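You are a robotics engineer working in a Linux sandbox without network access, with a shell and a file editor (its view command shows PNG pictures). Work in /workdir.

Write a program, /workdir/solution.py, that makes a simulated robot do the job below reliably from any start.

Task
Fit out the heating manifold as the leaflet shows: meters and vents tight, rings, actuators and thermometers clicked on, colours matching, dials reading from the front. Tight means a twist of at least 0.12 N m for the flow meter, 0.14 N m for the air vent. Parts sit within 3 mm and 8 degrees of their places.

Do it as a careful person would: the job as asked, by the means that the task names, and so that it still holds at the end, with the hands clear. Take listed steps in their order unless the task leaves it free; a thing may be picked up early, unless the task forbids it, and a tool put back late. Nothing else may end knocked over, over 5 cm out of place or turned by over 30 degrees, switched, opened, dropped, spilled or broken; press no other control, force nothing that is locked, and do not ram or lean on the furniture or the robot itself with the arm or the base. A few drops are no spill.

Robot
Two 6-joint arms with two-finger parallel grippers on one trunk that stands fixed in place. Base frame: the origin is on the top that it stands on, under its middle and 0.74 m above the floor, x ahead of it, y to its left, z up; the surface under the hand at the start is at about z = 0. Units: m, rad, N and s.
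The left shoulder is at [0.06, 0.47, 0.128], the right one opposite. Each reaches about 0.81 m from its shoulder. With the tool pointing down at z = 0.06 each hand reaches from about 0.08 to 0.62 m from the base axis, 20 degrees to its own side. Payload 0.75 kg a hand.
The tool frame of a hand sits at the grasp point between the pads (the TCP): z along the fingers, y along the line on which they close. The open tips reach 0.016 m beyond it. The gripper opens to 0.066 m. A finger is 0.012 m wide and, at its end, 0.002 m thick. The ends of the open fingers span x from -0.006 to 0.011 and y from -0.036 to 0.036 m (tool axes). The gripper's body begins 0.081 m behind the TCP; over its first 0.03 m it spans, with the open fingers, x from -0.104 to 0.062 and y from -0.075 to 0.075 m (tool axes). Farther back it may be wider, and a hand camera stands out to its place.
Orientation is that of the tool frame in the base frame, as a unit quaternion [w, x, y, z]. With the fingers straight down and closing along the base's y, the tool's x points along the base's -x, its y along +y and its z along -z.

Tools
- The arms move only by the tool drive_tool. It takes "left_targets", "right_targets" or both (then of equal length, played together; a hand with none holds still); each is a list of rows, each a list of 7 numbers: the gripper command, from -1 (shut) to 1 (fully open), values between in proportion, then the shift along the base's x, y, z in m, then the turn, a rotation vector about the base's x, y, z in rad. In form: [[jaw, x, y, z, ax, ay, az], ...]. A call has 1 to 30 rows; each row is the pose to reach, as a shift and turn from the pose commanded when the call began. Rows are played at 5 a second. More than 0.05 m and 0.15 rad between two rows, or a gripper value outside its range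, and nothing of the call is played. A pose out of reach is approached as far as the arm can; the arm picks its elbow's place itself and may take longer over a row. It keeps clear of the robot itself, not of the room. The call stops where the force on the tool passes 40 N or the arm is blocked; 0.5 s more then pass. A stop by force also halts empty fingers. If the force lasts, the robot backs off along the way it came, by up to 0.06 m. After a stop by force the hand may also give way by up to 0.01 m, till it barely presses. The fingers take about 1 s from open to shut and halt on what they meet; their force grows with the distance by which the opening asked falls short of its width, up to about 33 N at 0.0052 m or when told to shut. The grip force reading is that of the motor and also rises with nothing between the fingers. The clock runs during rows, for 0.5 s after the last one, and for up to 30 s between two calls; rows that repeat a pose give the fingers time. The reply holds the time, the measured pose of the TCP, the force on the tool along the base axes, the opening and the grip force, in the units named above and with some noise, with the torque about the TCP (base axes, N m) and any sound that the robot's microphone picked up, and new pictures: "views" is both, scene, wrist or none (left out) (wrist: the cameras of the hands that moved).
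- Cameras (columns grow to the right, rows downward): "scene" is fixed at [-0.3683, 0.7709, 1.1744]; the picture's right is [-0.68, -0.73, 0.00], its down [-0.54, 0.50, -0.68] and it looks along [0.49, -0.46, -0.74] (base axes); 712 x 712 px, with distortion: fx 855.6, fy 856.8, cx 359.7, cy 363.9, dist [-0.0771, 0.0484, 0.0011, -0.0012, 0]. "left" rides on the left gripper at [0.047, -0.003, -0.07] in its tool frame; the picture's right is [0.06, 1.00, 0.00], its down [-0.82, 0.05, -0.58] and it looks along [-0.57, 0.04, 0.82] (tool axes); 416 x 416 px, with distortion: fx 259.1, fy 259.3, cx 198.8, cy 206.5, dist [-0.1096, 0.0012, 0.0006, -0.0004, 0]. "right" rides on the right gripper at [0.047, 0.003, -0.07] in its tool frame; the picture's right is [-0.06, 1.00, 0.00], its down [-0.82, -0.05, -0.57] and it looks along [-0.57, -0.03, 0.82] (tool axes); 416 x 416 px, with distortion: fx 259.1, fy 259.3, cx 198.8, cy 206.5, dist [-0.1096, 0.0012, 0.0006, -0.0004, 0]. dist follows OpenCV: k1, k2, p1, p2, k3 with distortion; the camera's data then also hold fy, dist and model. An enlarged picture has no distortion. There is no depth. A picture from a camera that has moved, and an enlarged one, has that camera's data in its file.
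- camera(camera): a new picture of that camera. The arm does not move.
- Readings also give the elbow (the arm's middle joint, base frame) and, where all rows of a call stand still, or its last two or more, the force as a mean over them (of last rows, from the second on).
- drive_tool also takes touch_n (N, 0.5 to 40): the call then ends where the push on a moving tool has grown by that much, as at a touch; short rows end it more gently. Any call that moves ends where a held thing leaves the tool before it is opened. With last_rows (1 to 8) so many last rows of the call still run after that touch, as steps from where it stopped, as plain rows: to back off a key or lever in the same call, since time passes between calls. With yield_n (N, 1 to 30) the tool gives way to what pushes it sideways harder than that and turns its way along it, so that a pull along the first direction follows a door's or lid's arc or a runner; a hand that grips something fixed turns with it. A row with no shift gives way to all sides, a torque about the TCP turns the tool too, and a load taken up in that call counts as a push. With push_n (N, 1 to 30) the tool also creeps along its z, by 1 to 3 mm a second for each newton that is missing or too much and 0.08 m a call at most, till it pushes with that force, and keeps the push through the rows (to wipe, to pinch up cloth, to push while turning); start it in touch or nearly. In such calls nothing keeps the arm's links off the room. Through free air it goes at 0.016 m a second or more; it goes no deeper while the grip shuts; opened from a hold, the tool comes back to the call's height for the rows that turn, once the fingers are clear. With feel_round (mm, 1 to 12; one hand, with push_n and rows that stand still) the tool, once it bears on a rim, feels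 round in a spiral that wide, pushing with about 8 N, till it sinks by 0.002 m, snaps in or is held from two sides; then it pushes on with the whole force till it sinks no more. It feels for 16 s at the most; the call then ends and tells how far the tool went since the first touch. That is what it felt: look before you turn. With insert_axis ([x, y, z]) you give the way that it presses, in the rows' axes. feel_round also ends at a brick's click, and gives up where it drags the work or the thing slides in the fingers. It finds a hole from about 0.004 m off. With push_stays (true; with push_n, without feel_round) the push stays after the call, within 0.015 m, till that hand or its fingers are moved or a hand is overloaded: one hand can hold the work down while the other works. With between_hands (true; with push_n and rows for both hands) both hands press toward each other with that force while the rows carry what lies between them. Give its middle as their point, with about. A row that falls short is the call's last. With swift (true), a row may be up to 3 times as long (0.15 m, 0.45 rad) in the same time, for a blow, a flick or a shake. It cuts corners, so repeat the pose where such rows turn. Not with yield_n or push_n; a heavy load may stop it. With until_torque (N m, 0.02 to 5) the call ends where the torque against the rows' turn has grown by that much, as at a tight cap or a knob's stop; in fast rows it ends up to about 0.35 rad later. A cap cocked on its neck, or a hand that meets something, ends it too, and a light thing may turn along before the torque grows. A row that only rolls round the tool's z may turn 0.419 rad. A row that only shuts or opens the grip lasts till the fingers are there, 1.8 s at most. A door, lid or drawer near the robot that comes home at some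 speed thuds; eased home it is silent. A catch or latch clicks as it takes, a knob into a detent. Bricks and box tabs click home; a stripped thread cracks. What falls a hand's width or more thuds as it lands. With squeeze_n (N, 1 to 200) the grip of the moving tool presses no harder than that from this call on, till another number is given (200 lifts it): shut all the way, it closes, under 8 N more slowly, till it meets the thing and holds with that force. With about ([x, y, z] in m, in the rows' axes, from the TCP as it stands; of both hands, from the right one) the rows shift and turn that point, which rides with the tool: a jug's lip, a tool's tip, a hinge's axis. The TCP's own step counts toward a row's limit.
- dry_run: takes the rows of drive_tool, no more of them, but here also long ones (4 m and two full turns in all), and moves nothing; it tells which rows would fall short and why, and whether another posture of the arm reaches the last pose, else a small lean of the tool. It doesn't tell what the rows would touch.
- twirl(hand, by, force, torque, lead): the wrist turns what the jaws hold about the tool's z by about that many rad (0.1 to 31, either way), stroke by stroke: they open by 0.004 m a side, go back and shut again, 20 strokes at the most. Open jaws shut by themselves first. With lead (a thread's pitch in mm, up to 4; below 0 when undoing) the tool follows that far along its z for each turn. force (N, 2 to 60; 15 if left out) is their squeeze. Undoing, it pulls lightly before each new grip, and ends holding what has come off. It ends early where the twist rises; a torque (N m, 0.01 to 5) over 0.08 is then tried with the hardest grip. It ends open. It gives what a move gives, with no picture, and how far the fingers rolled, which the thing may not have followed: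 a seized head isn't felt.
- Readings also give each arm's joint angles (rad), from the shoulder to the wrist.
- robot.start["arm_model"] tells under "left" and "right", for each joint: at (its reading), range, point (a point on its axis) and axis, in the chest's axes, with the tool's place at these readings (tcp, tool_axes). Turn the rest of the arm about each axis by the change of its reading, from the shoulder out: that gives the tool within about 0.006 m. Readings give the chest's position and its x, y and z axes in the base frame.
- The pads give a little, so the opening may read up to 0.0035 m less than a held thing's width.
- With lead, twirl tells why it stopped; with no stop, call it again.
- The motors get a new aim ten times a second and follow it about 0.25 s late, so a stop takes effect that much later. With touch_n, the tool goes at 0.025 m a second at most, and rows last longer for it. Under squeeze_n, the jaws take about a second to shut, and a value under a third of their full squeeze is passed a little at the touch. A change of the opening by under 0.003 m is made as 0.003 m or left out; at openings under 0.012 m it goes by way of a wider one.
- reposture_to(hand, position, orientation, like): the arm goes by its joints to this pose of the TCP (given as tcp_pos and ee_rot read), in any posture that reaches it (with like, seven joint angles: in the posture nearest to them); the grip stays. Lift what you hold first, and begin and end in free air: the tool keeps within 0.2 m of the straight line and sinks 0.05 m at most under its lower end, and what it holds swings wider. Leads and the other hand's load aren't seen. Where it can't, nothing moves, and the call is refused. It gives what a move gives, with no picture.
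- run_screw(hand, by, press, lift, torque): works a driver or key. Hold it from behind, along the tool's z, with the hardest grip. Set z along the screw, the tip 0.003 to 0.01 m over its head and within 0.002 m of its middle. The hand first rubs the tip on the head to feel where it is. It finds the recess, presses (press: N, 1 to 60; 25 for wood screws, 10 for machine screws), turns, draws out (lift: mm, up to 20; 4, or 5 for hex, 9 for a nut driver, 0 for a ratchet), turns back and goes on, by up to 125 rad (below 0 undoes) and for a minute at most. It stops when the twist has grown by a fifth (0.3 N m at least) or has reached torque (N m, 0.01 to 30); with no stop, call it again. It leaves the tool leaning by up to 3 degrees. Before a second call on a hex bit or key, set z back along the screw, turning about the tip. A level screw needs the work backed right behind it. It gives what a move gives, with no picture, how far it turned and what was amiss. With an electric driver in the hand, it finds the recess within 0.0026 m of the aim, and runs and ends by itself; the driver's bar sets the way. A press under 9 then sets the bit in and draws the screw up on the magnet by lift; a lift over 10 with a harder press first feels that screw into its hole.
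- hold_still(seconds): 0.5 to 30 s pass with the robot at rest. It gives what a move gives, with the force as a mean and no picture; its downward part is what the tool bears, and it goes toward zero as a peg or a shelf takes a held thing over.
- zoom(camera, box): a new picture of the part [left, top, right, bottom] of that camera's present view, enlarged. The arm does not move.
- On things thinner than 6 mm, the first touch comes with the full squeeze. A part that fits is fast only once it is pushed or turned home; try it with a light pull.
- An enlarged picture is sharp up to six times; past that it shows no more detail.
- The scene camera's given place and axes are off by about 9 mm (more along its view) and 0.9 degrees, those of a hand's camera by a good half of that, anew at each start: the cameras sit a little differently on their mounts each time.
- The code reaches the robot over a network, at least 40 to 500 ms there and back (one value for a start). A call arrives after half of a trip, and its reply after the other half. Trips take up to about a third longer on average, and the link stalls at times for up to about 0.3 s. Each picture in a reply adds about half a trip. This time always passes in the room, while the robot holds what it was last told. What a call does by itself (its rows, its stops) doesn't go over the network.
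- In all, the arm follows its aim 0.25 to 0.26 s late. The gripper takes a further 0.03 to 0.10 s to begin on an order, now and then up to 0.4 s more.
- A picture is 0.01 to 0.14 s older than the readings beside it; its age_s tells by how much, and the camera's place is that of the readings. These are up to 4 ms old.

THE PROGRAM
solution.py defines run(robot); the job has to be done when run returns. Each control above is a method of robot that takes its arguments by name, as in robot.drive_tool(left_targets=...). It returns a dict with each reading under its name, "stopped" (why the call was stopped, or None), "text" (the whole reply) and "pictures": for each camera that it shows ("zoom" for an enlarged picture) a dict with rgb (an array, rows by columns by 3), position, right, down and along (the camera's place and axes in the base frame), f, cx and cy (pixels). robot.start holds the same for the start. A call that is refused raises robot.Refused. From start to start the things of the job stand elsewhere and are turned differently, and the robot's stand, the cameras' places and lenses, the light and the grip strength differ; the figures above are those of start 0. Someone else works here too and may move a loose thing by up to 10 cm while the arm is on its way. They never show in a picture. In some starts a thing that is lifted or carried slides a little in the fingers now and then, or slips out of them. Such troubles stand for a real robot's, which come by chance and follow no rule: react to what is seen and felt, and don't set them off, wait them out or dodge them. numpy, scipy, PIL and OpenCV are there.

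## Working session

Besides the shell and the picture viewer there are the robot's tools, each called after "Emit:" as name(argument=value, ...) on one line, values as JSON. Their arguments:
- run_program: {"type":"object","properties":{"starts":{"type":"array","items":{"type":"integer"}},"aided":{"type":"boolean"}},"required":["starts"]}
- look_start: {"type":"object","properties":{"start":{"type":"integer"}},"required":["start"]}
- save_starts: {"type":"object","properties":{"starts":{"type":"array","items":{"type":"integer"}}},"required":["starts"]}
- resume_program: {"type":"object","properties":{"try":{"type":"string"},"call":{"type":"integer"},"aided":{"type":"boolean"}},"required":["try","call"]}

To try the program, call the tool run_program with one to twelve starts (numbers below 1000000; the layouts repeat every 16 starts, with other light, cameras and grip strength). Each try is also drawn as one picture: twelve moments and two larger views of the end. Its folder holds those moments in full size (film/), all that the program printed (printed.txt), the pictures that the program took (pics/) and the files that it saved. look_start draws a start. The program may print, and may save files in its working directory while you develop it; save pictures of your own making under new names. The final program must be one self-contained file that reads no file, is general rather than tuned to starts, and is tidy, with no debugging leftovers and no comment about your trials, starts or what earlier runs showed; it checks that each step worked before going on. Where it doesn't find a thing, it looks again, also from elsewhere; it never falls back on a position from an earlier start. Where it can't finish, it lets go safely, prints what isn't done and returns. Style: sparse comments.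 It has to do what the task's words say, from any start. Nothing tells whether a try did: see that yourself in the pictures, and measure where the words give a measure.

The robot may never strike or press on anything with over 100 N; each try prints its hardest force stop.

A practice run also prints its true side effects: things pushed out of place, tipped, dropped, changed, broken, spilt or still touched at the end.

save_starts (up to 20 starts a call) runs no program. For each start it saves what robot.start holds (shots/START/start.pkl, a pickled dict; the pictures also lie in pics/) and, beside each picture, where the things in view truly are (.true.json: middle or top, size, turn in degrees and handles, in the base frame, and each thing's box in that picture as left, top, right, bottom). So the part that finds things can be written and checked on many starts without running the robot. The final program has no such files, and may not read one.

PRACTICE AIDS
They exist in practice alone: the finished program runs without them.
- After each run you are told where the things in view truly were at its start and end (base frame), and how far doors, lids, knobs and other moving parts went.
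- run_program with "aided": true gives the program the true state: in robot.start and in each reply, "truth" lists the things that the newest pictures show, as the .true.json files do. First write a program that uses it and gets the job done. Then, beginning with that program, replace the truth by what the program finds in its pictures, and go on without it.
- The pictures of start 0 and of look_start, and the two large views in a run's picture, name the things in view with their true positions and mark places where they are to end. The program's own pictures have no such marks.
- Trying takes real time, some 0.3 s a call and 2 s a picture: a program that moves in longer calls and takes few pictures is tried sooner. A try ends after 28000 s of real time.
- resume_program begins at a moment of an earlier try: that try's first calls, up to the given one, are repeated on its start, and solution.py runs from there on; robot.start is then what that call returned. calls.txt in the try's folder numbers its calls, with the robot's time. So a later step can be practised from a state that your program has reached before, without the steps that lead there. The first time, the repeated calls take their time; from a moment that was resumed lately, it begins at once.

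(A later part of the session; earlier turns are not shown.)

```bash
cd /workdir; cat src/f_plan.py
```

```text
# ---------------------------------------------------------------- planning

YAWS = np.arange(24) * np.pi / 12
TILTS = (0, 0.2, -0.2, 0.45, -0.45, 0.7, -0.7, 0.87)
BANKS = (0, 0.3, -0.3, 0.55, -0.55)
PLAY, TURNING_PLAY = 12 * MM, 9 * MM
MARGINS = np.interp(hand_skin(0)[:, 2], [-0.081, TIP], [0.02, 0.005])
NOWHERE = (np.inf, None)
# The cost of setting a thing down on the way.
DETOUR = 10


def cheapest(options):
    return min(options, key=lambda option: option[0], default=NOWHERE)


def slant(hold):
    """The angle between the fingers and the axis of what they hold; 0 for a grip from its top."""
    return float(np.arctan2(hold.axis[0], -hold.axis[2]))


class Room:
    """The obstacles of one moment, without the thing that is being handled."""

    def __init__(self, world, but=None):
        bodies = [(EASEL_BULK if solids is EASEL else solids, pose) for solids, pose in world.bodies([but])]
        bodies += world.robot
        self.shunned = world.shunned
        self.solids = [(solid, pose.inv()) for solids, pose in bodies for solid in solids]
        corners = [pose(solid.corners) for solids, pose in bodies for solid in solids]
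        self.low, self.high = (np.array([limit(c, 0) for c in corners]) for limit in (np.min, np.max))

    def shares(self, points, margins):
        """For the table and each obstacle near by, the smallest share of a margin that the points leave."""
        margins = np.broadcast_to(margins, len(points))
        shares = [np.min(points[:, 2] / margins)]
        low, high = points.min(0) - margins.max(), points.max(0) + margins.max()
        for k in np.flatnonzero(np.all((self.low < high) & (self.high > low), 1)):
            solid, inverse = self.solids[k]
            near = points[:, 2] - margins < self.high[k, 2]
            if near.any():
                shares.append(np.min(solid.distance(inverse(points[near])) / margins[near]))
        return np.minimum(shares, 1)

    def space(self, points):
        return np.min([solid.distance(inverse(points)) for solid, inverse in self.solids], 0)

    def cost(self, arm, tool, opening):
        """How awkward a pose of the hand is; infinite if it is out of reach or collides."""
        q, slack = arm.joints_for(tool, 0)
        if slack < 0.006 or not arm.allows(q):
            return np.inf
        shares = self.shares(tool(hand_skin(opening)), MARGINS)
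        if shares.min() < 0.15 or arm.cramp(tool) > 0.015:
            return np.inf
        apart = np.array([norm(tool.minus(other) / np.repeat([0.04, 0.6], 3)) for other in self.shunned])
        failures = np.sum(2 * np.exp(-apart ** 2) + 4 * (apart < 0.25))
        posture = 0.2 * q[3] ** 2 + 2 * max(0.6 - q[4], 0) + 0.06 * q[5] ** 2 + 20 * max(0.025 - slack, 0)
        leaning = 3 * (1 + tool.axis[2]) + 4 * abs(tool.R[2, 1])
        crowding = 200 * max(arm.cramp(tool) + 0.015, 0) + 1.5 * DETOUR * arm.passes_trunk(tool)
        return 3 * np.sum((1 - shares) ** 2) + posture + leaning + crowding + failures


def grasps(thing, arm):
    """Poses of the hand that take a thing across its diameter; round a lying one the hand may bank."""
    kind, pose = thing.kind, thing.pose
    floor = max(pose(kind.corners)[:, 2].min(), -0.7 * MM) + 2 * MM
    tips = np.array([(x * MM, side * (kind.width + PLAY) / 2, TIP) for x in (-1.5, 8.7) for side in (-1, 1)])
    yaws = YAWS[np.abs(np.cos(YAWS) * pose.axis[1] - np.sin(YAWS) * pose.axis[0]) < 0.135]
    for yaw, tilt, bank in itertools.product(yaws, TILTS, BANKS if abs(pose.axis[2]) < 0.9 else [0]):
        tool = hand_pose(pose(EZ * (kind.grip + 5 * MM)), yaw, tilt)
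        across = tool.R[:, 1]
        tool = tool.moved(0, swing(across, across - (across @ pose.axis) * pose.axis)).moved(0, pose.axis * bank)
        angle = abs(slant(tool.inv() * pose))
        tool.p -= tool.R @ (2.5 * MM, 0, TIP - (5 + 3 * np.sin(angle)) * MM)
        if angle < 1.2:
            tool.p += pose.axis * max(kind.grip - (pose.inv() * tool)(tips)[:, 2].min(), 0)
        tool.p += tool.axis * np.clip((floor - tool(tips)[:, 2].min()) / tool.axis[2], -4.5 * MM, 0)
        if thing.upright:
            # Close to the arm's foot the fingertips only just span the thing's axis.
            out = np.cross(across, EZ) * np.sign(np.cross(across, EZ) @ (tool.p - arm.shoulder))
            tool.p += out * max(min(arm.cramp(tool) + 0.015, np.max((pose.p - tool(tips)) @ out) - 3 * MM), 0)
        yield tool


class Plan:
    """Finds the next move that brings a thing nearer to a site: onto it, upright within reach, or onto its side."""

    def __init__(self, world, arms, thing, site):
        self.arms, self.thing, self.kind, self.site = arms, thing, thing.kind, site
        self.room = Room(world, thing)
        self.middle, self.trunk = world.manifold.p, world.robot[0][1].p
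        self.opening = self.kind.width + PLAY
        self.known = {}

    def remembered(self, method, arm, hold):
        yaw = round(heading(hold.inv().R[:, 1]) / 0.1) if self.kind.dial else 0
        key = method.__name__, arm.name, round(slant(hold) / 0.05), yaw
            self.known[key] = method(arm, hold)

    def turned(self, hold, tilt):
        """The orientations in which a held thing can be let go with its axis at this tilt."""
        carried = Pose(R=DOWN) * hold
        turn = swing(carried.axis, [np.copysign(np.sin(tilt), carried.axis[0]), 0, np.cos(tilt)])
        return [rot(EZ * yaw) @ rot(turn) @ carried.R for yaw in YAWS] if norm(turn) < 1.15 else []

    def onto_site(self, arm, hold):
        """Cost and pose of the hand where it lets go of the thing on its site."""
        kind, p = self.kind, self.site.pose.p
        if abs(slant(hold)) > (0.8 if kind.dial else 0.3):
            return NOWHERE
        options = []
        for R in [self.site.pose.R] * kind.dial + self.turned(hold, 0):
            tool = Pose([*p[:2], kind.entered if kind.threaded else kind.seat], R) * hold.inv()
            if arm.reaches(Pose([*p[:2], kind.rim + 3 * MM], R) * hold.inv(), 0.003):
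                blind = 1 + tool.R[:, 0] @ unit((self.middle - p) * (1, 1, 0))
                askew = abs(self.site.askew(tool * hold))
                cost = self.room.cost(arm, tool, self.opening) + 0.25 * blind + 6 * (askew > 0.01) + askew
                options.append((cost, tool))
        return cheapest(options)

    def spots(self, arms):
        """Free places on the table that suit these arms, the best first."""
        grid = np.stack(np.meshgrid(np.arange(0.1, 0.5, 0.02), np.arange(-0.56, 0.57, 0.02), 0), -1).reshape(-1, 3)
        space = np.minimum(self.room.space(grid + 0.002 * EZ), self.room.space(grid + 0.05 * EZ)) - self.kind.radius
        cost = np.linalg.norm(grid - self.thing.pose.p * (1, 1, 0), axis=1) - 30 * np.minimum(space, 0.06)
        cost += 12 * np.maximum(0.2 - np.linalg.norm(grid - self.trunk, axis=1), 0)
        for arm in arms:
            reach = np.linalg.norm((grid - arm.shoulder)[:, :2], axis=1)
            cost += 12 * np.maximum(np.abs(reach - 0.36) - 0.08, 0) + 100 * (reach > 0.58)
        cost[space < 0.008] = np.inf
        spots = []
        while len(spots) < 4 and cost.min() < 50:
            spots.append(grid[cost.argmin()])
            cost[np.linalg.norm(grid - spots[-1], axis=1) < 0.035] = np.inf
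        return spots

    def onward(self, spot):
        """The cost of going on to the site from an upright stand."""
        if tuple(spot) not in self.known:
            self.known[tuple(spot)] = self.best(Thing(self.kind, Pose(spot)), self.onto_site)[0]
        return self.known[tuple(spot)]

    def righting(self, spot, R):
        """The cost of taking the thing from its side steeply enough to stand it up."""
        key = *spot, round(heading(R[:, 2]), 1)
            thing = Thing(self.kind, Pose(spot + EZ * self.kind.resting(R), R))
            self.known[key] = min(self.room.cost(arm, tool, self.opening)
                                  for arm in self.arms for tool in grasps(thing, arm)
                                  if abs(slant(tool.inv() * thing.pose)) < 0.9 and abs(tool.R[2, 1]) < 0.1)

    def setting(self, arm, hold, spot, R):
        tool = Pose(spot + EZ * self.kind.resting(R), R) * hold.inv()
        return self.room.cost(arm, tool, self.opening), tool

    def onto_table(self, arm, hold):
        """Cost and pose of the hand where it lets go of the thing on the way; a flat one may drop the last bit."""
        kind, angle = self.kind, abs(slant(hold))
        finisher = min(self.arms, key=lambda arm: norm(arm.shoulder - self.site.pose.p))
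        tilt = min(angle, 0.8) * (angle > 0.5 and kind.height < kind.width / 2)
        stands = self.turned(hold, tilt) if kind.tilts[0] == 0 else []
        for base, arms in ((DETOUR, {arm, finisher}), (2 * DETOUR, {arm})):
            for spot in self.spots(arms):
                cost, tool = cheapest(self.setting(arm, hold, spot, R) for R in stands)
                if cost < np.inf and (base > DETOUR or self.onward(spot) < np.inf):
                    return base + cost + 4 * tilt, tool
        options = []
        for spot, R in itertools.product(self.spots({arm}), self.turned(hold, kind.side)):
            cost, tool = self.setting(arm, hold, spot, R)
            if cost < np.inf:
                options.append((3 * DETOUR + cost + self.righting(spot, R), tool))
        return cheapest(options)

    def anywhere(self, arm, hold):
        """A pose in which the thing, however it hangs from the upright hand, is just above a free spot."""
        options = []
        for spot, yaw in itertools.product(self.spots({arm}), YAWS):
            tool = hand_pose(spot, yaw)
            tool.p[2] = max(self.kind.resting((tool * hold).R) - (tool.R @ hold.p)[2], TIP + 0.003)
            options.append((self.room.cost(arm, tool, self.opening), tool))
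        return cheapest(options)

    def shove(self, whole_room):
        """Cost, arm, pose and way with which shut fingers push a lying thing lengthways to where it can be taken."""
        thing, kind, options = self.thing, self.kind, []
        rolled = kind.height > kind.width and abs(thing.pose.axis[2]) < 0.3
        for length in (0.04, -0.04, 0.08, -0.08) * bool(rolled):
            way = length * unit(thing.pose.axis * (1, 1, 0))
            swept = np.concatenate([thing.pose(kind.corners) + way * k / 4 for k in range(1, 5)])
            freed = Thing(kind, thing.pose.moved(way))
            taking = min(self.room.cost(arm, tool, self.opening) for arm in self.arms for tool in grasps(freed, arm))
            if taking == np.inf or self.room.space(swept).min() < -0.003:
                continue
            behind = thing.middle - unit(way) * (kind.height / 2 + 0.012) - EZ * 0.15 * kind.width
            way += unit(way) * 0.008
            for arm, yaw, tilt in itertools.product(self.arms, YAWS, TILTS):
                tool = hand_pose(behind, yaw, tilt) * Pose(-EZ * TIP)
                pushing = whole_room.cost(arm, tool, 0) + self.room.cost(arm, tool.moved(way), 0)
                options += [(taking + pushing, arm, tool, way)] * bool(pushing < np.inf)
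        options.sort(key=lambda option: option[0])
        return next((option for option in options[:30] if option[1].permits(option[2], 0)), NOWHERE)

    def best(self, thing, destination):
        """Cost, arm and grasp with which a thing gets to a destination most easily."""
        options = []
        for arm in self.arms:
            if norm((thing.middle - arm.shoulder)[:2]) < 0.72:
                options += [(self.room.cost(arm, tool, self.opening), arm, tool) for tool in grasps(thing, arm)]
        best = np.inf, None, None
        for cost, arm, tool in sorted(options, key=lambda option: option[0]):
            if cost + DETOUR * (destination == self.onto_table) >= best[0]:
                break
            cost += self.remembered(destination, arm, tool.inv() * thing.pose)[0]
            if cost < best[0] and arm.permits(tool, self.opening):
                best = cost, arm, tool
        return best


def site_grasp(arm, site, angle):
    """The grasp from above of the thing on a site, with the hand turned by an angle against its arm."""
    p = np.r_[site.pose.p[:2], max(site.thing.pose.p[2], site.kind.seat) + site.kind.grip + 2 * MM + TIP]
    return hand_pose(p, heading(p - arm.shoulder) + angle)


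def rolls(world, arm, site):
    """The widest range of the last joint through which an arm can turn the thing on a site."""
    room, angles = Room(world, site.thing), np.linspace(2.7, -2.7, 19)
    seated = EZ * min(site.kind.seat - site.thing.pose.p[2], 0) * site.kind.threaded
    free = [room.cost(arm, site_grasp(arm, site, angle).moved(seated), site.kind.width + TURNING_PLAY) < np.inf
            for angle in angles]
    runs, count = ndimage.label(free)
    return max((angles[runs == k + 1] for k in range(count)), key=len, default=[])


def route(world, arm, goal, opening, margin=0.022):
    """Corners of a way to the goal that is no higher and no more roundabout than it has to be."""
    room, start, rng = Room(world, arm.held), arm.pose, np.random.default_rng(0)
    outline = hand_skin(opening)
    if arm.held:
        outline = np.r_[outline, arm.hold(arm.held.kind.corners)]

    def raised(pose, height, reach=1.0, scatter=0.0):
        out = (pose.p - arm.shoulder + rng.normal(size=3) * scatter) * (1, 1, 0)
        p = arm.shoulder + unit(out) * np.clip(norm(out), 0.22 * (scatter > 0), reach)
        return Pose([*p[:2], pose.p[2] + max(height - pose(outline)[:, 2].min(), 0)], pose.R)

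    heights = [0.0] * (norm((goal.p - start.p)[:2]) < 0.03) + [0.08, 0.11, 0.15, 0.19, 0.23]
    plain = itertools.product(heights, (1.0, 0.4, 0.3), [0])
    roundabout = itertools.product((0.15, 0.19), (0.55, 0.4), [0.1] * 50)
    best = 0.1, None
    for height, reach, scatter in itertools.chain(plain, roundabout):
        if best[0] >= (0.4 if scatter else 1):
            break
        first, last = height - scatter * rng.uniform(0, 1.3, 2)
        corners = [raised(start, first), raised(start, height, reach, scatter), raised(goal, height, reach, scatter),
                   raised(goal, last)]
        way = arm.way(corners[1:], arm.joints_for(arm.within_reach(corners[0]))[0], 0.025)
        share = 1.0
        for q in way[np.argsort(-np.abs(np.arange(len(way)) - len(way) / 2))]:
            allowed = arm.allows(q) or not scatter
            share = min(share, room.shares(arm.true_pose(q)(outline), margin).min()) if allowed else 0
            if share <= best[0]:
                break
        if share > best[0]:
            best = share + 0.05, corners + [goal]
    if best[1] is None:
        raise Mishap("no free way")
    return best[1]


def lookout(world, arms, active, points, weights):
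    """The arm and pose that show most of the weighted points, and the share of each weight that is left then."""
    options = []
    for arm, reach, azimuth, turn in itertools.product(arms, (0.2, 0.3, 0.4, 0.5), np.arange(-5, 6) * 0.33,
                                                       (0, 0.9, -0.9, 1.8, -1.8)):
        tool = hand_pose(arm.shoulder * (1, 1, 0) + rot(EZ * azimuth) @ (reach, 0, 0.175), azimuth + turn, -0.2)
        local = (tool * arm.true_mount).inv()(points)
        distance = np.linalg.norm(local, axis=1)
        seen = np.all(np.abs(local[:, :2]) < 0.7 * local[:, 2:], 1) * np.clip((SIGHT - 0.02 - distance) / 0.08, 0, 1)
        effort = 1 + 0.15 * (arm is not active) + 0.3 * norm(tool.p - arm.pose.p) + 0.02 * abs(turn)
        options.append((seen * np.where(local[:, 1] < 0, 1, 0.5) @ weights / effort, effort, arm, tool, seen))
    room, best, tried = Room(world), (0, None, None, None), 0
    for _, effort, arm, tool, seen in sorted(options, key=lambda option: -option[0]):
        if arm.reaches(tool) and room.shares(tool(hand_skin(OPEN)), 0.03).min() > 0.99:
            eye = tool(arm.true_mount.p)
            distance = np.linalg.norm(points - eye, axis=1)
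            fingers = [(FINGERS[side], tool * Pose(side * EY * OPEN / 2)) for side in (-1, 1)]
            clear = cast(world.bodies() + world.robot + fingers, eye, (points - eye) / distance[:, None])[0] > distance
            left = 1 - seen * np.where(clear, 0.93, 0.4)
            best = max(best, (seen * clear @ weights / effort, arm, tool, left), key=lambda option: option[0])
            tried += 1
            if tried == 14:
                break
    return best[1:]
```

```bash
cd /workdir; sed -n 1,420p src/g_job.py
```

```text
# ---------------------------------------------------------------- the job

# Yaw of the hand against its arm, tilt, and distance of the pictures by which an arm is calibrated.
STUDIES = [(0, 0, 0.34), (0.7, -0.1, 0.3), (1.3, -0.35, 0.28), (0, 0.3, 0.36), (-0.7, -0.2, 0.28),
           (-1.3, -0.35, 0.28), (0, -0.3, 0.26)]
PROOF = 30
TIGHT = 0.23
ASKEW = 0.07
# Sideways offsets of the tries at a hole.
TRIES = np.array([(0, 0), (0, 0), (1.5, 0), (-1.2, 0.9), (0.5, -1.4), (0.5, 1.4), (-1.2, -0.9)]) * MM


class Job:
    def __init__(self, robot):
        self.robot = robot
        self.arms = [Arm(robot, name) for name in ("left", "right")]
        self.active = None
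        self.world = World()
        self.trying = []

    def run(self):
        try:
            self.prepare()
        except (Mishap, self.robot.Refused) as trouble:
            print("Nothing is fitted:", trouble)
            return
        for site in self.world.sites * 2:
            if not site.done and (site.under is None or site.under.done):
                self.fit(site)
            if all(other.done for other in self.world.sites if other.kind is site.kind):
                self.world.things = [thing for thing in self.world.things if thing.kind is not site.kind or thing.site]
        self.finish()

    def finish(self):
        self.attempt(self.park, self.active) or self.attempt(self.park, self.active)
        for site in self.world.sites:
            if not site.done:
                print("Not done:", site.name)

    def attempt(self, step, *arguments):
        """Whether a step went well; if not, the hand draws back and the pose that it was trying is shunned."""
        self.trying = []
        try:
            step(*arguments)
            return True
        except (Mishap, self.robot.Refused) as trouble:
            print("Trying again after:", trouble)
        self.world.shunned += self.trying
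        try:
            self.recover(self.active)
        except (Mishap, self.robot.Refused) as trouble:
            print("Could not draw back:", trouble)
        return False

    def recover(self, arm):
        arm.bear(arm.pose)
        if arm.held and not self.grips(arm, arm.held.kind):
            arm.held.pose = arm.pose * arm.hold
            self.world.lose(arm.held)
            arm.held = None
        if not arm.held and arm.jaw < -0.99 and arm.width > 0.004:
            arm.grip(arm.width + PLAY)
        rise = np.clip(0.17 - arm.pose.p[2], 0.005, 0.05)
        arm.follow([arm.pose.moved(EZ * rise + EX * 0.02 * (rise < 0.02 and arm.near_trunk(arm.pose)))], 0.01)
        arm.anchor()

    # ---- getting about and looking

    def travel(self, arm, goal, opening=None):
        if self.active not in (None, arm):
            self.park(self.active)
        self.active = arm
        arm.follow(route(self.world, arm, goal, max(arm.width, opening or 0)), jaw=opening)

    def rest_pose(self, arm, azimuth=0.85):
        azimuth *= np.sign(arm.shoulder[1])
        return hand_pose(arm.shoulder * (1, 1, 0) + rot(EZ * azimuth) @ (0.27, 0, 0.25), azimuth)

    def park(self, arm):
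        self.travel(arm, self.rest_pose(arm))

    def look(self, arm, site=None):
        view = arm.look()
        if arm.held:
            arm.held.pose = arm.pose * arm.hold
        arm.sight(view, self.world.bodies() + arm.fingers(), [0], focus=site and site.pose.p + EZ * 0.015)
        if arm.held:
            self.check_hold(arm, view)
        self.world.survey(view, arm.fingers())
        return view

    def prepare(self):
        world = self.world
        for arm in self.arms:
            arm.anchor()
            azimuth = heading(arm.pose.p - arm.shoulder) * np.sign(arm.shoulder[1])
            arm.follow([self.rest_pose(arm, azimuth), self.rest_pose(arm)], jaw=OPEN)
        self.find_furniture()
        views = [(view, arm.fingers(arm.true_pose(view.q))) for arm in self.arms[::-1] for view in self.study(arm)]
        world.robot = [(TRUNK, Pose(np.mean([arm.shoulder - arm.chain.shoulder for arm in self.arms], 0) * (1, 1, 0)))]
        world.robot += [(ARM_BASE, Pose(arm.shoulder * (1, 1, 0))) for arm in self.arms]
        world.lay_out(world.read_labels([view for view, _ in views]))
        for view, hand in views * (world.easel_proof <= PROOF):
            world.find_easel(view, hand)
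        for view, hand in views:
            world.easel = world.refit(view, hand, 1, 0.007)
            world.survey(view, hand)
        self.search(KINDS)

    def find_furniture(self):
        """Tries the scene camera with the arms in various places, then the hands' cameras."""
        world = self.world
        for azimuth in (1.5, 0.2, 0.85):
            world.find_furniture(View(self.robot.camera(camera="scene")["pictures"]["scene"]), 0.012)
            if world.easel_proof > PROOF:
                break
            for arm in self.arms:
                arm.follow([self.rest_pose(arm, azimuth)])
        for arm in self.arms:
            if world.manifold is None:
                arm.follow([self.rest_pose(arm, -0.95).moved(EZ * 0.05)])
                world.find_furniture(arm.look(), 0.05)
                arm.follow([self.rest_pose(arm)])
        if world.manifold is None:
            raise Mishap("the manifold was not found")

    def study(self, arm):
        """Calibrates an arm by pictures of its fingers and of the manifold."""
        world, room = self.world, Room(self.world)
        for aside in (0.06, 0.0, 0.12):
            target = world.manifold([-0.02, aside * np.sign(arm.shoulder[1]), 0.04])
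            views = []
            arm.forget()
            for turn, tilt, distance in STUDIES:
                pose = hand_pose(target, heading(target - arm.shoulder) + turn, tilt)
                pose.p -= pose.R @ arm.mount([0, -0.25 * distance, distance])
                pose.p[2] = max(pose.p[2], 0.18)
                margin = 0.03 if views else 0.07
                while norm((pose.p - arm.shoulder)[:2]) > 0.28 and not (
                        arm.reaches(pose, 0.02) and room.shares(pose(hand_skin(OPEN)), margin).min() > 0.99):
                    pose.p -= 0.01 * unit((pose.p - arm.shoulder) * (1, 1, 0))
                self.travel(arm, pose, OPEN)
                view = arm.look()
                if len(views) < 2:
                    arm.sight(view, arm.fingers(Pose()), [0, 1], on_hand=True)
                if arm.sight(view, world.furniture() + arm.fingers(), [0]):
                    views.append(view)
            if len(views) >= 5:
                for view in views:
                    view.pose = arm.camera_model(view.q)[0]
                return views
        raise Mishap(f"the {arm.name} hand's camera does not make out the manifold")

    def search(self, kinds, looks=36):
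        """Looks from one place after another until no thing of these kinds is missing."""
        world = self.world
        grid = np.stack(np.meshgrid(np.arange(-0.05, 0.66, 0.025), np.arange(-0.85, 0.9, 0.025), 0), -1).reshape(-1, 3)
        points = np.array([p + EZ * (level + 0.012) for p in grid for level in world.levels(p)])
        weights = np.exp(-np.sum(((points - world.manifold.p) / (0.3, 0.55, 1)) ** 2, 1))
        if any(kind.stem and world.missing(kind) for kind in kinds):
            weights[np.isclose(points[:, 2], TRAY_TOP + 0.012)] *= 12
        for lost in [lost for kind in kinds if world.missing(kind) for lost in world.lost[kind]]:
            distances = np.linalg.norm((points - lost)[:, :2], axis=1)
            weights += 20 * np.exp(-(distances / 0.11) ** 2) + np.exp(-(distances / 0.3) ** 2)
        for _ in range(looks):
            if not any(world.missing(kind) for kind in kinds):
                return
            arm, tool, left = lookout(world, self.arms, self.active, points, weights)
            weights *= left
            if self.attempt(self.travel, arm, tool, OPEN):
                self.look(arm)

    # ---- one part

    def fit(self, site):
        site.mishaps, self.world.shunned, self.world.letdowns = 0, [], []
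        for _ in range(40):
            step = self.deliver if self.active.held else self.fasten if site.thing else self.fetch
            site.mishaps += not self.attempt(step, site)
            if site.done or site.mishaps > 11:
                break
        for _ in range(3):
            if self.active.held:
                self.attempt(self.deliver, site, True)

    def grips(self, arm, kind):
        return arm.jaw < -0.99 and -0.005 < arm.width - kind.width < 0.003

    def hover(self, tool, thing):
        top, up = thing.pose(thing.kind.corners)[:, 2].max(), EZ - tool.R[2, 1] * tool.R[:, 1]
        return tool.moved(up / up[2] * max(top + 0.014 - tool(hand_skin(0))[:, 2].min(), 0.025))

    def give_up(self, thing):
        self.world.letdowns.append(thing)
        if thing in self.world.things:
            self.world.lose(thing)

    def choose(self, site):
        """Cost, arm, grasp and thing to take next for a site."""
        things = self.world.loose(site.kind)
        things.sort(key=lambda thing: (not thing.upright, norm(thing.middle - site.pose.p)))
        plans, options = [Plan(self.world, self.arms, thing, site) for thing in things], []
        for direct, plan in itertools.product((True, False), plans):
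            options.append((*plan.best(plan.thing, plan.onto_site if direct else plan.onto_table), plan.thing))
            if cheapest(options)[0] < (DETOUR if direct else 2 * DETOUR):
                break
        return cheapest(options)

    def approach(self, arm, tool, thing, opening):
        """Looks at a thing from above; gives the hand's pose as that corrects it, or None if it no longer suits."""
        world = self.world
        before, thing.range, self.trying = thing.pose, np.inf, [tool]
        above, wide = self.hover(tool, thing), thing.kind.width + 2 * PLAY
        self.travel(arm, above, wide if Room(world, thing).cost(arm, above, wide) < np.inf else opening)
        self.look(arm)
        if thing not in world.present:
            self.give_up(thing)
            raise Mishap(f"the {thing.kind.name} is not where it was seen")
        change = thing.pose.minus(before)
        if norm(change[:3]) < 0.01 and norm(change[3:]) < 0.3:
            tool = Pose(thing.pose.p, rot(swing(before.axis, thing.pose.axis)) @ before.R) * before.inv() * tool
            if Room(world, thing).cost(arm, tool, opening) < np.inf and arm.permits(tool, opening):
                return tool
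            world.shunned.append(tool)
        return None

    def fetch(self, site):
        world, kind = self.world, site.kind
        if world.missing(kind):
            self.search([kind], 4 if world.loose(kind) else 36)
        for thing in world.loose(kind):
            centred = norm((thing.pose.p - site.pose.p)[:2]) < 0.003
            if thing.upright and centred and thing.pose.p[2] < kind.entered + 0.002:
                site.thing, thing.site = thing, site
                return
        cost, *choice = self.choose(site)
        if cost == np.inf:
            return self.dislodge(site)
        arm, grasp, thing = choice
        grasp = self.approach(arm, grasp, thing, kind.width + PLAY)
        if grasp is None:
            return
        arm.follow([self.hover(grasp, thing).moved(-0.008 * EZ), grasp.moved(0.006 * EZ)], 0.015, jaw=kind.width + PLAY)
        arm.settle(grasp.moved(0.005 * EZ), 0.002)
        self.close_on(arm, kind, grasp, 0.004)
        arm.held, arm.hold, thing.held, self.trying = thing, arm.pose.inv() * thing.pose, True, []
        arm.hold.p -= EY * arm.hold(EZ * kind.grip)[1]
        arm.follow([arm.pose.moved(EZ * (kind.stem + 0.012))], 0.01)

    def dislodge(self, site):
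        """Pushes a thing out of a corner in which it can't be taken; failing that, gives it up."""
        world, things = self.world, self.world.loose(site.kind)
        cost, *choice = cheapest((*Plan(world, self.arms, thing, site).shove(Room(world)), thing) for thing in things)
        if cost == np.inf:
            for thing in things:
                self.give_up(thing)
            site.mishaps += 0 if things else 5
            raise Mishap(f"no {site.kind.name} can be taken")
        arm, tool, way, thing = choice
        site.mishaps += 1
        tool = self.approach(arm, tool, thing, 0)
        if tool is not None:
            arm.grip(0)
            arm.follow([tool], 0.01)
            arm.follow([tool.moved(way)], 0.005)
            thing.pose, thing.range = thing.pose.moved(way), np.inf
            clear = tool.moved(way - 0.012 * unit(way))
            arm.follow([clear, self.hover(clear, thing)], 0.012)
            arm.grip(site.kind.width + PLAY)
            self.look(arm)

    def close_on(self, arm, kind, grasp, speed, opening=None):
        arm.follow([grasp], speed, opening)
        if arm.settle(grasp, 0.0011) > 0.0035:
            raise Mishap(f"the hand did not get to the {kind.name}")
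        arm.grip(0)
        if not self.grips(arm, kind):
            raise Mishap(f"the fingers did not close on the {kind.name}")

    def check_hold(self, arm, view):
        """Measures how the thing lies in the fingers; it may have slid."""
        thing, tool = arm.held, arm.pose
        thing.pose = tool * arm.hold
        bodies, pivot = [thing.body] + self.world.bodies([thing]) + arm.fingers(), tool(EZ * 0.01)
        snug = Fit(view, bodies, [0], pivot, freedom([0.0015, 0.0015, 0.0002], 0, thing.pose.R), 2.5).refine()
        slid = Fit(view, bodies, [0], pivot, freedom([0.004, 0.001, 0.004], [0.02, 0.12, 0], tool.R), 2.5)
        slid.search((7, 4), 800).refine()
        differs = (slid.motion() * thing.pose).minus(snug.motion() * thing.pose)
        fit = slid if slid.count > 1.3 * snug.count and (abs(differs[2]) > 0.002 or norm(differs[3:]) > 0.05) else snug
        if fit.count < 15 or fit.share < 0.4:
            return
        thing.pose = fit.motion() * thing.pose
        if thing.kind.dial:
            self.world.read_dial(view, thing, arm.fingers())
        arm.hold = tool.inv() * thing.pose

    def deliver(self, site, set_aside=False):
        arm = self.active
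        thing, kind, hold = arm.held, arm.held.kind, arm.hold
        plan = Plan(self.world, self.arms, thing, site)
        cost, tool = NOWHERE if set_aside or kind is not site.kind else plan.onto_site(arm, hold)
        direct = cost < np.inf
        if not direct:
            cost, tool = plan.onto_table(arm, hold)
            if cost == np.inf:
                cost, tool = plan.anywhere(arm, hold)
            if cost == np.inf:
                raise Mishap(f"there is no room to set the {kind.name} down")
        goal = tool * hold
        above = Pose([*goal.p[:2], kind.rim if direct else goal.p[2]], goal.R).moved(EZ * 0.016)
        self.trying = [tool]
        self.travel(arm, above * hold.inv())
        self.look(arm, site if direct else None)
        if not self.grips(arm, kind):
            raise Mishap(f"the {kind.name} has left the fingers")
        change = arm.hold.minus(hold)
        if norm(change[:3]) > 0.005 or norm(change[3:]) > 0.12:
            return
        if direct:
            self.insert(arm, site, goal)
        else:
            self.set_down(arm, goal)

    def align(self, arm, pose, tolerance):
        """Brings the origin of the held thing to a pose just short of where it will touch."""
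        tool = pose * arm.hold.inv()
        arm.follow([tool], 0.008)
        arm.settle(tool, tolerance, arm.hold.p)

    def let_go(self, arm, pose):
        thing = arm.held
        arm.bear(arm.pose)
        arm.grip(thing.kind.width + PLAY)
        thing.pose, thing.held, thing.range, arm.held = pose, False, np.inf, None
        return thing

    def set_down(self, arm, goal):
        self.align(arm, goal.moved(EZ * 0.003), 0.0015)
        arm.follow([goal.moved(EZ * -0.001) * arm.hold.inv()], 0.003, bearing=True)
        arm.bear(goal * arm.hold.inv(), 2)
        rests = arm.pose * arm.hold
        thing = self.let_go(arm, Pose([*rests.p[:2], goal.p[2]], goal.R))
        arm.follow([self.hover(arm.pose, thing)], 0.012)
        self.look(arm)

    def insert(self, arm, site, goal):
        kind = site.kind

        def tool_at(z):
            return Pose([*(goal.p[:2] + offset), z], goal.R) * arm.hold.inv()

        def height():
            return (arm.pose * arm.hold).p[2]

        arm.sounds, first = "", max(kind.entered, kind.rim - 0.009)
        for offset in TRIES:
            self.align(arm, tool_at(kind.rim + 0.003) * arm.hold, 0.0009)
            arm.follow([tool_at(first)], 0.003, bearing=True)
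            arm.bear(tool_at(first), 3)
            if height() < (kind.rim + first) / 2:
                break
            arm.bear(arm.pose)
            arm.follow([arm.pose.moved(EZ * 0.007)], 0.008)
        else:
            raise Mishap(f"the {kind.name} caught on the rim")
        if kind.entered < first:
            arm.follow([tool_at(kind.entered)], 0.006, bearing=True)
            arm.bear(tool_at(kind.entered), 4)
            if height() > kind.entered + 0.004:
                raise Mishap(f"the {kind.name} stuck on its way")
        if kind.press and (not kind.dial or arm.held.dial_read and abs(site.askew(arm.pose * arm.hold)) < ASKEW):
            self.press(arm, (12, 22, 30))
        site.thing = self.let_go(arm, Pose([*goal.p[:2], height()], goal.R))
        site.thing.site, site.clicked = site, "snap" in arm.sounds
        self.leave(arm, site)

    def press(self, arm, forces):
        pose = arm.pose.moved(EZ * -0.002)
        for force in forces:
            if "snap" not in arm.sounds:
                arm.bear(Pose([*pose.p[:2], min(pose.p[2], arm.pose.p[2] - 0.002)], pose.R), force)

    def inspect(self, arm, site):
        """Checks that the site's thing is there, and measures how high it stands."""
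        view = self.look(arm, site)
        if not self.world.check_site(view, site, arm.fingers()):
            self.world.lose(site.thing)
            self.world.survey(view, arm.fingers())
            raise Mishap(f"the {site.name} is not in its place")

    def fasten(self, site):
        kind = site.kind
        if kind.threaded:
            self.screw(site)
        if kind.dial:
            self.turn_dial(site)
        if kind.press and not site.clicked:
            self.press_on_top(site)
            if kind.dial:
                self.turn_dial(site)
        if site.thing.pose.p[2] > kind.seat + 0.0025 and not site.clicked:
            site.thing.site = site.thing = None
            raise Mishap(f"the {site.name} stands too high")
        site.done = True

    def press_on_top(self, site):
        kind, thing = site.kind, site.thing
        room = Room(self.world, thing)
        options = []
        for arm, yaw, tilt in itertools.product(self.arms, YAWS, (0, 0.2, -0.2)):
            tool = hand_pose(thing.pose(EZ * kind.top), yaw, tilt)
            tool.p -= tool.R @ (3.6 * MM - 5 * MM * np.sign(tilt), 0, TIP)
            options.append((room.cost(arm, tool, kind.press) + 3 * abs(tilt) + (arm is not self.active), arm, tool))
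        cost, arm, tool = cheapest(options)
        if cost == np.inf:
            raise Mishap(f"the {site.name} cannot be reached")
        self.trying = [tool]
        self.travel(arm, tool.moved(EZ * 0.018), kind.press)
```

```bash
cd /workdir; sed -n 420,500p src/g_job.py; cat src/e_world.py
```

```text
        self.travel(arm, tool.moved(EZ * 0.018), kind.press)
        self.look(arm, site)
        arm.sounds = ""
        arm.follow([tool.moved(EZ * 0.003)], 0.008)
        arm.settle(tool.moved(EZ * 0.0025), 0.0008)
        arm.follow([tool.moved(EZ * -0.001)], 0.003, bearing=True)
        self.press(arm, (15, 28, 34, 39, 44))
        site.clicked = "snap" in arm.sounds
        arm.bear(arm.pose)
        arm.follow([tool.moved(EZ * 0.02)], 0.01)
        arm.grip(kind.width + PLAY)
        self.inspect(arm, site)
        if not site.clicked and (site.mishaps < 2 or thing.pose.p[2] > kind.seat + 0.001):
            raise Mishap(f"the {site.name} did not click")

    def turner(self, site):
        """The arm that turns a site's thing best, and the ends of its stroke."""
        angles, arm = max(((rolls(self.world, arm, site), arm) for arm in self.arms),
                          key=lambda option: len(option[0]) - 20 * norm(option[1].shoulder - site.pose.p))
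        if len(angles) < 3:
            raise Mishap(f"the {site.name} cannot be turned")
        return arm, angles[0], angles[-1]

    def take_hold(self, arm, site, angle):
        """Grips the thing on a site from above, after a look at it."""
        grasp = site_grasp(arm, site, angle)
        if norm((grasp.p - arm.pose.p)[:2]) > 0.004 or norm(grasp.minus(arm.pose)[3:]) > 0.3 or arm.jaw < -0.99:
            self.travel(arm, self.hover(grasp, site.thing), site.kind.width + TURNING_PLAY)
        self.inspect(arm, site)
        self.close_on(arm, site.kind, site_grasp(arm, site, angle), 0.012, site.kind.width + TURNING_PLAY)

    def leave(self, arm, site):
        arm.follow([self.hover(arm.pose, site.thing)], 0.012)
        self.inspect(arm, site)

    def turn_dial(self, site):
        for _ in range(5):
            if site.thing.dial_read and abs(site.askew(site.thing.pose)) < ASKEW:
                return
            arm, first, last = self.turner(site)
            by = np.clip(site.askew(site.thing.pose), last - first, first - last)
            self.take_hold(arm, site, (first + last + by) / 2)
            arm.roll(by)
            arm.grip(site.kind.width + TURNING_PLAY)
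            site.thing.pose, site.thing.dial_read = site.thing.pose.moved(0, -EZ * by), False
            self.leave(arm, site)
        raise Mishap(f"the {site.name} does not read from the front")

    def screw(self, site):
        arm, first, last = self.turner(site)
        idle, twists = [0.12], [0.0]
        for _ in range(int(60 / (first - last))):
            self.take_hold(arm, site, first)
            arm.bear(arm.pose.moved(EZ * -0.001), 3)
            rolled, left = 0, (site.thing.pose.p[2] - site.kind.seat - 0.0008) / PITCH * 2 * np.pi
            while rolled < first - last - 0.2 and twists[-1] < TIGHT:
                by = 0.08 if max(twists[-2:]) > 0.07 else 0.2 if rolled > left else 0.41
                reading = arm.roll(by)
                twists.append(reading - np.median(idle))
                idle += [reading] * bool(twists[-1] < 0.07)
                rolled += by
            arm.bear(arm.pose)
            arm.grip(site.kind.width + TURNING_PLAY)
            if twists[-1] >= TIGHT:
                return self.leave(arm, site)
            arm.roll(-rolled)
        raise Mishap(f"the {site.name} does not get tight")


def run(robot):
    Job(robot).run()


# ---------------------------------------------------------------- what is where

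class Thing:
    def __init__(self, kind, pose):
        self.kind, self.pose = kind, pose
        self.range = np.inf
        self.site = None
        self.held = False
        self.dial_read = False

    @property
    def body(self):
        return self.kind.solids, self.pose

    @property
    def middle(self):
        return self.pose(EZ * self.kind.height / 2)

    @property
    def upright(self):
        return self.pose.axis[2] > 0.97

    @property
    def loose(self):
        return self.site is None and not self.held

    def overlaps(self, other):
        return norm(self.middle - other.middle) < 0.4 * (self.kind.width + other.kind.width)


class Site:
    """The place of a part; under is the site of the part that carries it."""

    def __init__(self, kind, name, manifold, x, y, under=None):
        self.kind, self.name, self.under = kind, f"{kind.name} {name}", under
        self.pose = manifold * Pose([x * MM, y * MM, kind.seat])
        self.thing = None
        self.clicked = self.done = False
        self.mishaps = 0

    def askew(self, pose):
        """By how much a dial in this pose is turned from the way it has to read."""
        return wrap(pose.yaw - self.pose.yaw) if self.kind.dial else 0.0


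def locate(view, parts, others, starts, shift, turn, doubt=0.012):
    """The best fit and pose of some bodies that stand together on the table, from several starts."""
    results = []
    for x, y, yaw in starts:
        pose = Pose([x, y, 0], rot(EZ * yaw))
        for wide in (True, False):
            bodies = [(solids, pose * at) for solids, at in parts] + others
            play = freedom([shift, shift, 0], [0, 0, turn]) if wide else freedom(0.007, [doubt, doubt, 0.03])
            fit = Fit(view, bodies, range(len(parts)), pose.p, play, 4 if wide else 3)
            fit.search((12, 8, 5), 3000) if wide else fit.search((8, 4), 600).refine()
            pose = fit.motion() * pose
        results.append((fit, pose))
    return max(results, key=lambda result: result[0].count * result[0].share)


def borne_out(fit, gain):
    """Whether edges and colours together show a thing; the clearer its edges, the less its colours count."""
    if fit.count >= 60:
        return gain > np.interp(fit.share, [0.42, 0.5, 0.6, 0.7], [3, 2, 1.4, -0.3])
    return fit.count >= 18 and fit.share > 0.6 and gain > np.interp(fit.share, [0.8, 0.95], [1.4, 1])


def flat(view, pose):
    """The pose on the table that looks the same from this view."""
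    return Pose(view.on_level(view.project(pose.p), 0), rot(EZ * pose.yaw))


def dial_angle(view, pose, others):
    """How far the top of a dial's scale is turned from the x axis of its pose, or None if it can't be read."""
    angles, radii = np.meshgrid(np.radians(np.arange(360)), np.arange(4, 16, 0.5))
    x, y = radii * np.cos(angles), radii * np.sin(angles)
    points = pose(np.stack([x, y, 33.8 + 0 * x], -1) * MM)
    uv, distance = view.project(points), np.linalg.norm(points - view.pose.p, axis=-1)
    clear = view.free(uv) & (cast(others, view.pose.p, view.rays(uv).reshape(-1, 3))[0].reshape(x.shape) > distance)

    def spectrum(ink, weight):
        total, count = (ndimage.gaussian_filter1d(a, 25, mode="wrap") for a in (ink * weight, weight + 1e-6))
        return np.fft.rfft(unit((ink - total / count) * weight * np.sqrt(radii)))

    wanted = spectrum(ndimage.map_coordinates(DIAL_PRINT, [180 - 10 * x, 180 - 10 * y], order=1), np.ones(x.shape))
    matches = []
    for shift in itertools.product(np.arange(-2, 3) * 0.5 * MM, repeat=2):
        ink = -np.log(view.sample(view.project(points + pose.R[:, :2] @ shift)).min(-1) + 10)
        matches.append(np.fft.irfft(spectrum(ink, clear) * wanted.conj()).sum(0))
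    match = np.max(matches, 0)
    best = wrap(angles[0, match.argmax()])
    rival = match[np.abs(wrap(angles[0] - best)) > 0.3].max()
    return best if match.max() > max(0.55, 1.25 * rival) else None


class World:
    """The furniture and the parts, in a frame that is tied to the manifold as the scene camera first saw it."""

    def __init__(self):
        self.solids = manifold_solids()
        self.manifold = self.easel = self.tray = None
        self.easel_proof = 0
        self.robot = []
        self.things, self.sites, self.present = [], [], []
        self.lost = {kind: [] for kind in KINDS}
        # Poses of a hand that went wrong, and things that could not be had, while working on the present site.
        self.shunned, self.letdowns = [], []

    def furniture(self):
        pieces = [(self.solids, self.manifold), (EASEL, self.easel), (TRAY, self.tray)]
        return [piece for piece in pieces if piece[1] is not None]

    def bodies(self, but=()):
        return self.furniture() + [thing.body for thing in self.things if thing not in but]

    def loose(self, kind):
        return [thing for thing in self.things if thing.kind is kind and thing.loose]

    def missing(self, kind):
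        return max(kind.count - sum(thing.kind is kind for thing in self.things), 0)

    def lose(self, thing):
        self.things.remove(thing)
        self.lost[thing.kind].append(thing.middle)
        if thing.site:
            thing.site.thing, thing.site.clicked, thing.site.done = None, False, False

    # ---- furniture

    def find_furniture(self, view, doubt):
        """Looks for the manifold and what stands round it; doubt is how far off the camera's axes may be."""
        dark = ndimage.binary_opening(view.rgb.max(2) < 0.55 * np.median(view.rgb.max(2)), iterations=5)
        view.blocked = ndimage.binary_dilation(dark, iterations=3)
        starts = [(0.3, y, 0) for y in (-0.2, -0.08, 0.04, 0.16, 0.28)]
        fit, pose = locate(view, [(self.solids, Pose())], [], starts, 0.06, 0.2, doubt)
        if fit.count > 110 and fit.share > 0.52:
            self.manifold = self.manifold or flat(view, pose)
            view.pose = self.manifold * pose.inv() * view.pose
            self.find_easel(view, [])
            self.find_tray(view)

    def find_easel(self, view, hand):
        starts = [(*self.manifold([0.16, y, 0])[:2], self.manifold.yaw + turn)
                  for y in (-0.08, 0, 0.08) for turn in (-0.25, 0, 0.25)]
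        fit, pose = locate(view, [(EASEL, Pose())], self.furniture()[:1] + hand, starts, 0.05, 0.12)
        if fit.count * fit.share >= self.easel_proof:
            self.easel, self.easel_proof = flat(view, pose), fit.count * fit.share

    def find_tray(self, view):
        stock = [THERMOMETERS["blue"], THERMOMETERS["red"], VENT, VENT] + [METER] * 4
        parts = [(TRAY, Pose())] + [(kind.solids, Pose(slot + EZ * (TRAY_TOP - kind.stem)))
                                    for kind, slot in zip(stock, SLOTS)]
        starts = [(x, y, yaw) for x in (0.27, 0.41) for y in (0.22, 0.33, 0.44, 0.55, 0.66) for yaw in (-0.3, 0.3)
                  if view.free(view.project([x, y, TRAY_TOP]))]
        if starts:
            fit, pose = locate(view, parts, self.furniture(), starts, 0.04, 0.2)
            if fit.count > 150 and fit.share > 0.6:
                self.tray = flat(view, pose)

    def refit(self, view, hand, index, doubt):
        """The pose of a piece of furniture, corrected by a picture if it shows enough of it."""
        pose = self.furniture()[index][1]
        fit = Fit(view, self.bodies() + hand, [index], pose.p, freedom([doubt, doubt, 0], [0, 0, 6 * doubt]), 4)
        fit.search((7, 4), 600).refine()
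        return fit.motion() * pose if fit.count > 60 and fit.share > 0.6 else pose

    def read_labels(self, views):
        """The colour of each station's label."""
        misfit = np.zeros((len(STATIONS), len(ROOMS)))
        for view in views:
            for row, y in zip(misfit, STATIONS):
                spots = [(x, y + dy, 4.2) for x in (-92, -89, -82, -79) for dy in range(-20, 21, 4)]
                patch = Patch(view, [(self.solids, self.manifold)], view.project(self.manifold(np.array(spots) * MM)))
                row += patch.misfit[patch.seen][:, [STUFF.index(colour) for colour in ROOMS]].sum(0)
        rooms = [ROOMS[k] for k in linear_sum_assignment(misfit)[1]]
        self.solids = manifold_solids(rooms)
        return rooms

    def lay_out(self, rooms):
        """The sites in the leaflet's order."""
        def site(kind, name, x, y, under=None):
            self.sites.append(Site(kind, name, self.manifold, x, y, under))
            return self.sites[-1]

        stations = list(zip(rooms, STATIONS))
        meters = [(room, y, site(METER, "for " + room, ROW, y)) for room, y in stations[::-1]]
        site(VENT, "on the supply bar", ROW, VENT_Y)
        site(VENT, "on the return bar", -ROW, VENT_Y)
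        for room, y, meter in meters:
            site(COLLAR, "for " + room, ROW, y, meter)
        rings = [(room, y, site(RING, "for " + room, -ROW, y)) for room, y in stations]
        for room, y, ring in rings:
            site(ACTUATORS[room], "on its valve", -ROW, y, ring)
        site(THERMOMETERS["red"], "on the supply bar", ROW, WELL_Y)
        site(THERMOMETERS["blue"], "on the return bar", -ROW, WELL_Y)

    def levels(self, p):
        """The heights on which a thing may rest over this point."""
        x, y, _ = self.manifold.inv()(p) / MM
        if self.tray and TRAY[0].distance(self.tray.inv()([[p[0], p[1], 0.01]]))[0] < 0:
            return [TRAY_TOP]
        for solids, pose, margin in [(EASEL_BULK, self.easel, 0)] + [(*body, 0.02) for body in self.robot]:
            if solids[0].distance(pose.inv()([[p[0], p[1], 0.002]]))[0] < margin:
                return []
        if -97.5 < x < 77.5 and -180 < y < 210:
            return [4 * MM] + [58 * MM] * bool(abs(x) < 65)
        return [0.0]

    # ---- parts

    def judge(self, view, others, thing):
        """The pose of a resting thing that fits the picture, near to the one that it has; else None."""
        kind, middle, pose = thing.kind, thing.middle, thing.pose
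        patch = patch_around(view, others, middle, kind.radius + 0.004)
        for play in (freedom([0.004, 0.004, 0.0004], [0, 0, 0 if abs(pose.axis[2]) > 0.999 else 0.15]),
                     freedom(0.004, 0.15)):
            near, far = (Fit(view, [(kind.solids, pose)] + others, [0], middle, play, 2.5) for _ in range(2))
            fit = max(near.refine(), far.search((7, 4), 500).refine(), key=lambda fit: fit.count)
            pose = fit.motion() * pose
            _, gain, in_sight = patch.gain((kind.solids, pose))
            if in_sight > 0.6 and borne_out(fit, gain):
                return pose
            if gain < -0.3 or norm(middle - view.pose.p) > 0.2:
                break
        return None

    def survey(self, view, hand):
        """Drops the loose things that are gone, measures those seen better than before, and adds the new ones."""
        if self.tray is None:
            self.find_tray(view)
        elif view.inside(view.project(self.tray.p), 40) and norm(view.pose.p - self.tray.p) < SIGHT:
            self.tray = self.refit(view, hand, 2, 0.003)
        doubted, guesses, self.present = [], [], []
        for thing in list(self.things):
            distance = norm(thing.middle - view.pose.p)
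            if thing.loose and distance < min(SIGHT, 2.5 * thing.range) and in_view(view, thing.middle):
                patch = patch_around(view, self.bodies([thing]) + hand, thing.middle, thing.kind.radius)
                total, gain, in_sight = patch.gain(thing.body)
                if in_sight > 0.7 and gain < -0.7:
                    self.lose(thing)
                elif in_sight > 0.6 and (distance < 0.85 * thing.range or gain < 1.2):
                    doubted.append(thing)
                    guesses.append((1.1 * total, Thing(thing.kind, thing.pose)))
        guesses += self.guesses(view, self.bodies(doubted) + hand)
        for _, guess in sorted(guesses, key=lambda guess: -guess[0] * (1.3 if guess[1].upright else 1)):
            replaced = [thing for thing in self.things if guess.overlaps(thing)]
            given_up = sum(thing.kind is guess.kind and guess.overlaps(thing) for thing in self.letdowns) > 1
            if all(thing in doubted for thing in replaced) and not given_up:
                pose = self.judge(view, self.bodies(replaced) + hand, guess)
                if pose is not None:
                    thing = self.replace(replaced, guess.kind, pose)
                    thing.range = norm(thing.middle - view.pose.p)
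                    doubted = [other for other in doubted if other not in replaced]
                    self.present.append(thing)
        for thing in self.present:
            if thing.kind.dial and thing.pose.axis[2] > 0.5 and thing.range < 0.3:
                self.read_dial(view, thing, hand)

    def replace(self, things, kind, pose):
        """Puts a thing in the place of some others; one of its kind among them is taken to be the same."""
        thing = next((thing for thing in things if thing.kind is kind), Thing(kind, pose))
        thing.pose = Pose(pose.p, rot(swing(thing.pose.axis, pose.axis)) @ thing.pose.R)
        self.things = [other for other in self.things if other not in things] + [thing]
        return thing

    def check_site(self, view, site, hand):
        """Whether the site's thing is there; measures how high it stands and how its dial is turned."""
        thing, kind = site.thing, site.kind
        others = self.bodies([thing]) + hand
        pose = Pose([*site.pose.p[:2], kind.seat if site.clicked else thing.pose.p[2]], thing.pose.R)
        play = freedom([0.0004, 0.0004, 0.0004 if site.clicked else 0.003], [0.01, 0.01, 0])
        fit = Fit(view, [(kind.solids, pose)] + others, [0], pose.p, play, 2.5).search((4,), 300).refine()
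        fitted = fit.motion() * pose
        good = fit.count >= 15 and fit.share > 0.55 and norm((fitted.p - pose.p)[:2]) < 0.002
        thing.pose = Pose([*pose.p[:2], fitted.p[2]], pose.R) if good else pose
        if kind.dial:
            self.read_dial(view, thing, hand)
        gain = patch_around(view, others, thing.middle, kind.radius).gain(thing.body)[1]
        return gain > (-0.3 if good or site.clicked else 0.7)

    def read_dial(self, view, thing, hand):
        angle = dial_angle(view, thing.pose, self.bodies([thing]) + hand)
        if angle is not None:
            thing.pose, thing.dial_read = thing.pose * Pose(R=rot(EZ * angle)), True
        return angle

    def guesses(self, view, bodies):
        """Things that would account for patches of colour that the bodies do not explain, each with its score."""
        kinds = [kind for kind in KINDS if self.missing(kind) or self.loose(kind)]
        grid = np.stack(np.meshgrid(*(np.arange(0, n, 2) for n in view.size)), -1)
        whole = Patch(view, bodies, grid.reshape(-1, 2), 4)
        shape = grid.shape[:2]
        expected = whole.stuff.reshape(shape)
        usual = np.min([np.where(ndimage.binary_dilation(expected == stuff, iterations=2).ravel(),
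                                 whole.misfit[:, stuff], np.inf) for stuff in np.unique(expected)], 0)
        floor = view.on_level(grid, 0.02).reshape(-1, 3)
        leaflet = ndimage.binary_dilation(whole.owner.reshape(shape) == 1, iterations=3).ravel()
        near = (np.linalg.norm(floor - view.pose.p, axis=1) < SIGHT) & ~leaflet
        guesses = []
        marks = [(kind, *mark) for kind in kinds for mark in kind.marks[:2 if self.lost[kind] else 1]]
        for kind, stuff, height in marks:
            marked = near & (whole.misfit[:, stuff] < np.minimum(usual - 1, 0))
            labels, count = ndimage.label(ndimage.binary_closing(marked.reshape(shape), iterations=2))
            sizes = np.bincount(labels.ravel() * marked, minlength=count + 1)
            for label in np.argsort(-sizes[1:])[:8] + 1:
                if sizes[label] < 7:
                    break
                uv = grid.reshape(-1, 2)[(labels.ravel() == label) & marked].mean(0)
                across = kind.width * view.f[0] / 2 / norm(view.on_level(uv, 0.03) - view.pose.p)
                if 0.06 * across ** 2 < sizes[label] < 4 * across ** 2:
                    guesses += self.postures(view, bodies, kind, uv, stuff, height)
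        stands = [Thing(site.kind, Pose([*site.pose.p[:2], site.kind.entered])) for site in self.sites
                  if site.thing is None and self.lost[site.kind] and (site.under is None or site.under.done)]
        stands += [Thing(kind, self.tray * Pose(slot + EZ * (TRAY_TOP - kind.stem)))
                   for kind in kinds if kind.stem and self.tray for slot in SLOTS]
        for thing in stands:
            if self.missing(thing.kind) and in_view(view, thing.middle) and norm(thing.middle - view.pose.p) < SIGHT:
                total, gain, _ = whole.gain(thing.body)
                guesses += [(1.2 * total, thing)] * bool(gain > 0)
        return guesses

    def postures(self, view, bodies, kind, uv, stuff, height):
        """The likeliest ways in which a thing rests whose mark shows at this pixel."""
        patch = patch_around(view, bodies, view.on_level(uv, 0.03), 1.6 * kind.radius, 44)
        guesses = []
        for level in (0.0, TRAY_TOP) + (4 * MM, 58 * MM) * bool(self.lost[kind]):
            for tilt in kind.tilts:
                options = []
                for yaw in np.arange(16) * np.pi / 8 if 0.1 < tilt < 3 else [0]:
                    R = rot(EZ * yaw) @ rot(EY * tilt)
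                    z = kind.resting(R, level) - kind.stem * (tilt == 0 and level == TRAY_TOP)
                    mark = view.on_level(uv, z + R[2, 2] * height)
                    thing = Thing(kind, Pose(mark - R[:, 2] * height, R))
                    if level not in self.levels(thing.middle):
                        continue
                    shown = patch.rays[cast([thing.body], patch.eye, patch.rays)[1] == stuff]
                    if len(shown):
                        thing.pose.p += mark - view.on_level(view.project(patch.eye + shown.mean(0)), mark[2])
                        total, gain, in_sight = patch.gain(thing.body)
                        options += [(total, thing)] * bool(gain > 0.4 and in_sight > 0.6)
                guesses += sorted(options, key=lambda option: -option[0])[:1]
        return guesses


SIGHT = 0.42


def in_view(view, point):
    off = point - view.pose.p
    return off @ view.pose.axis > 0.6 * norm(off) and view.inside(view.project(point), 8)
```

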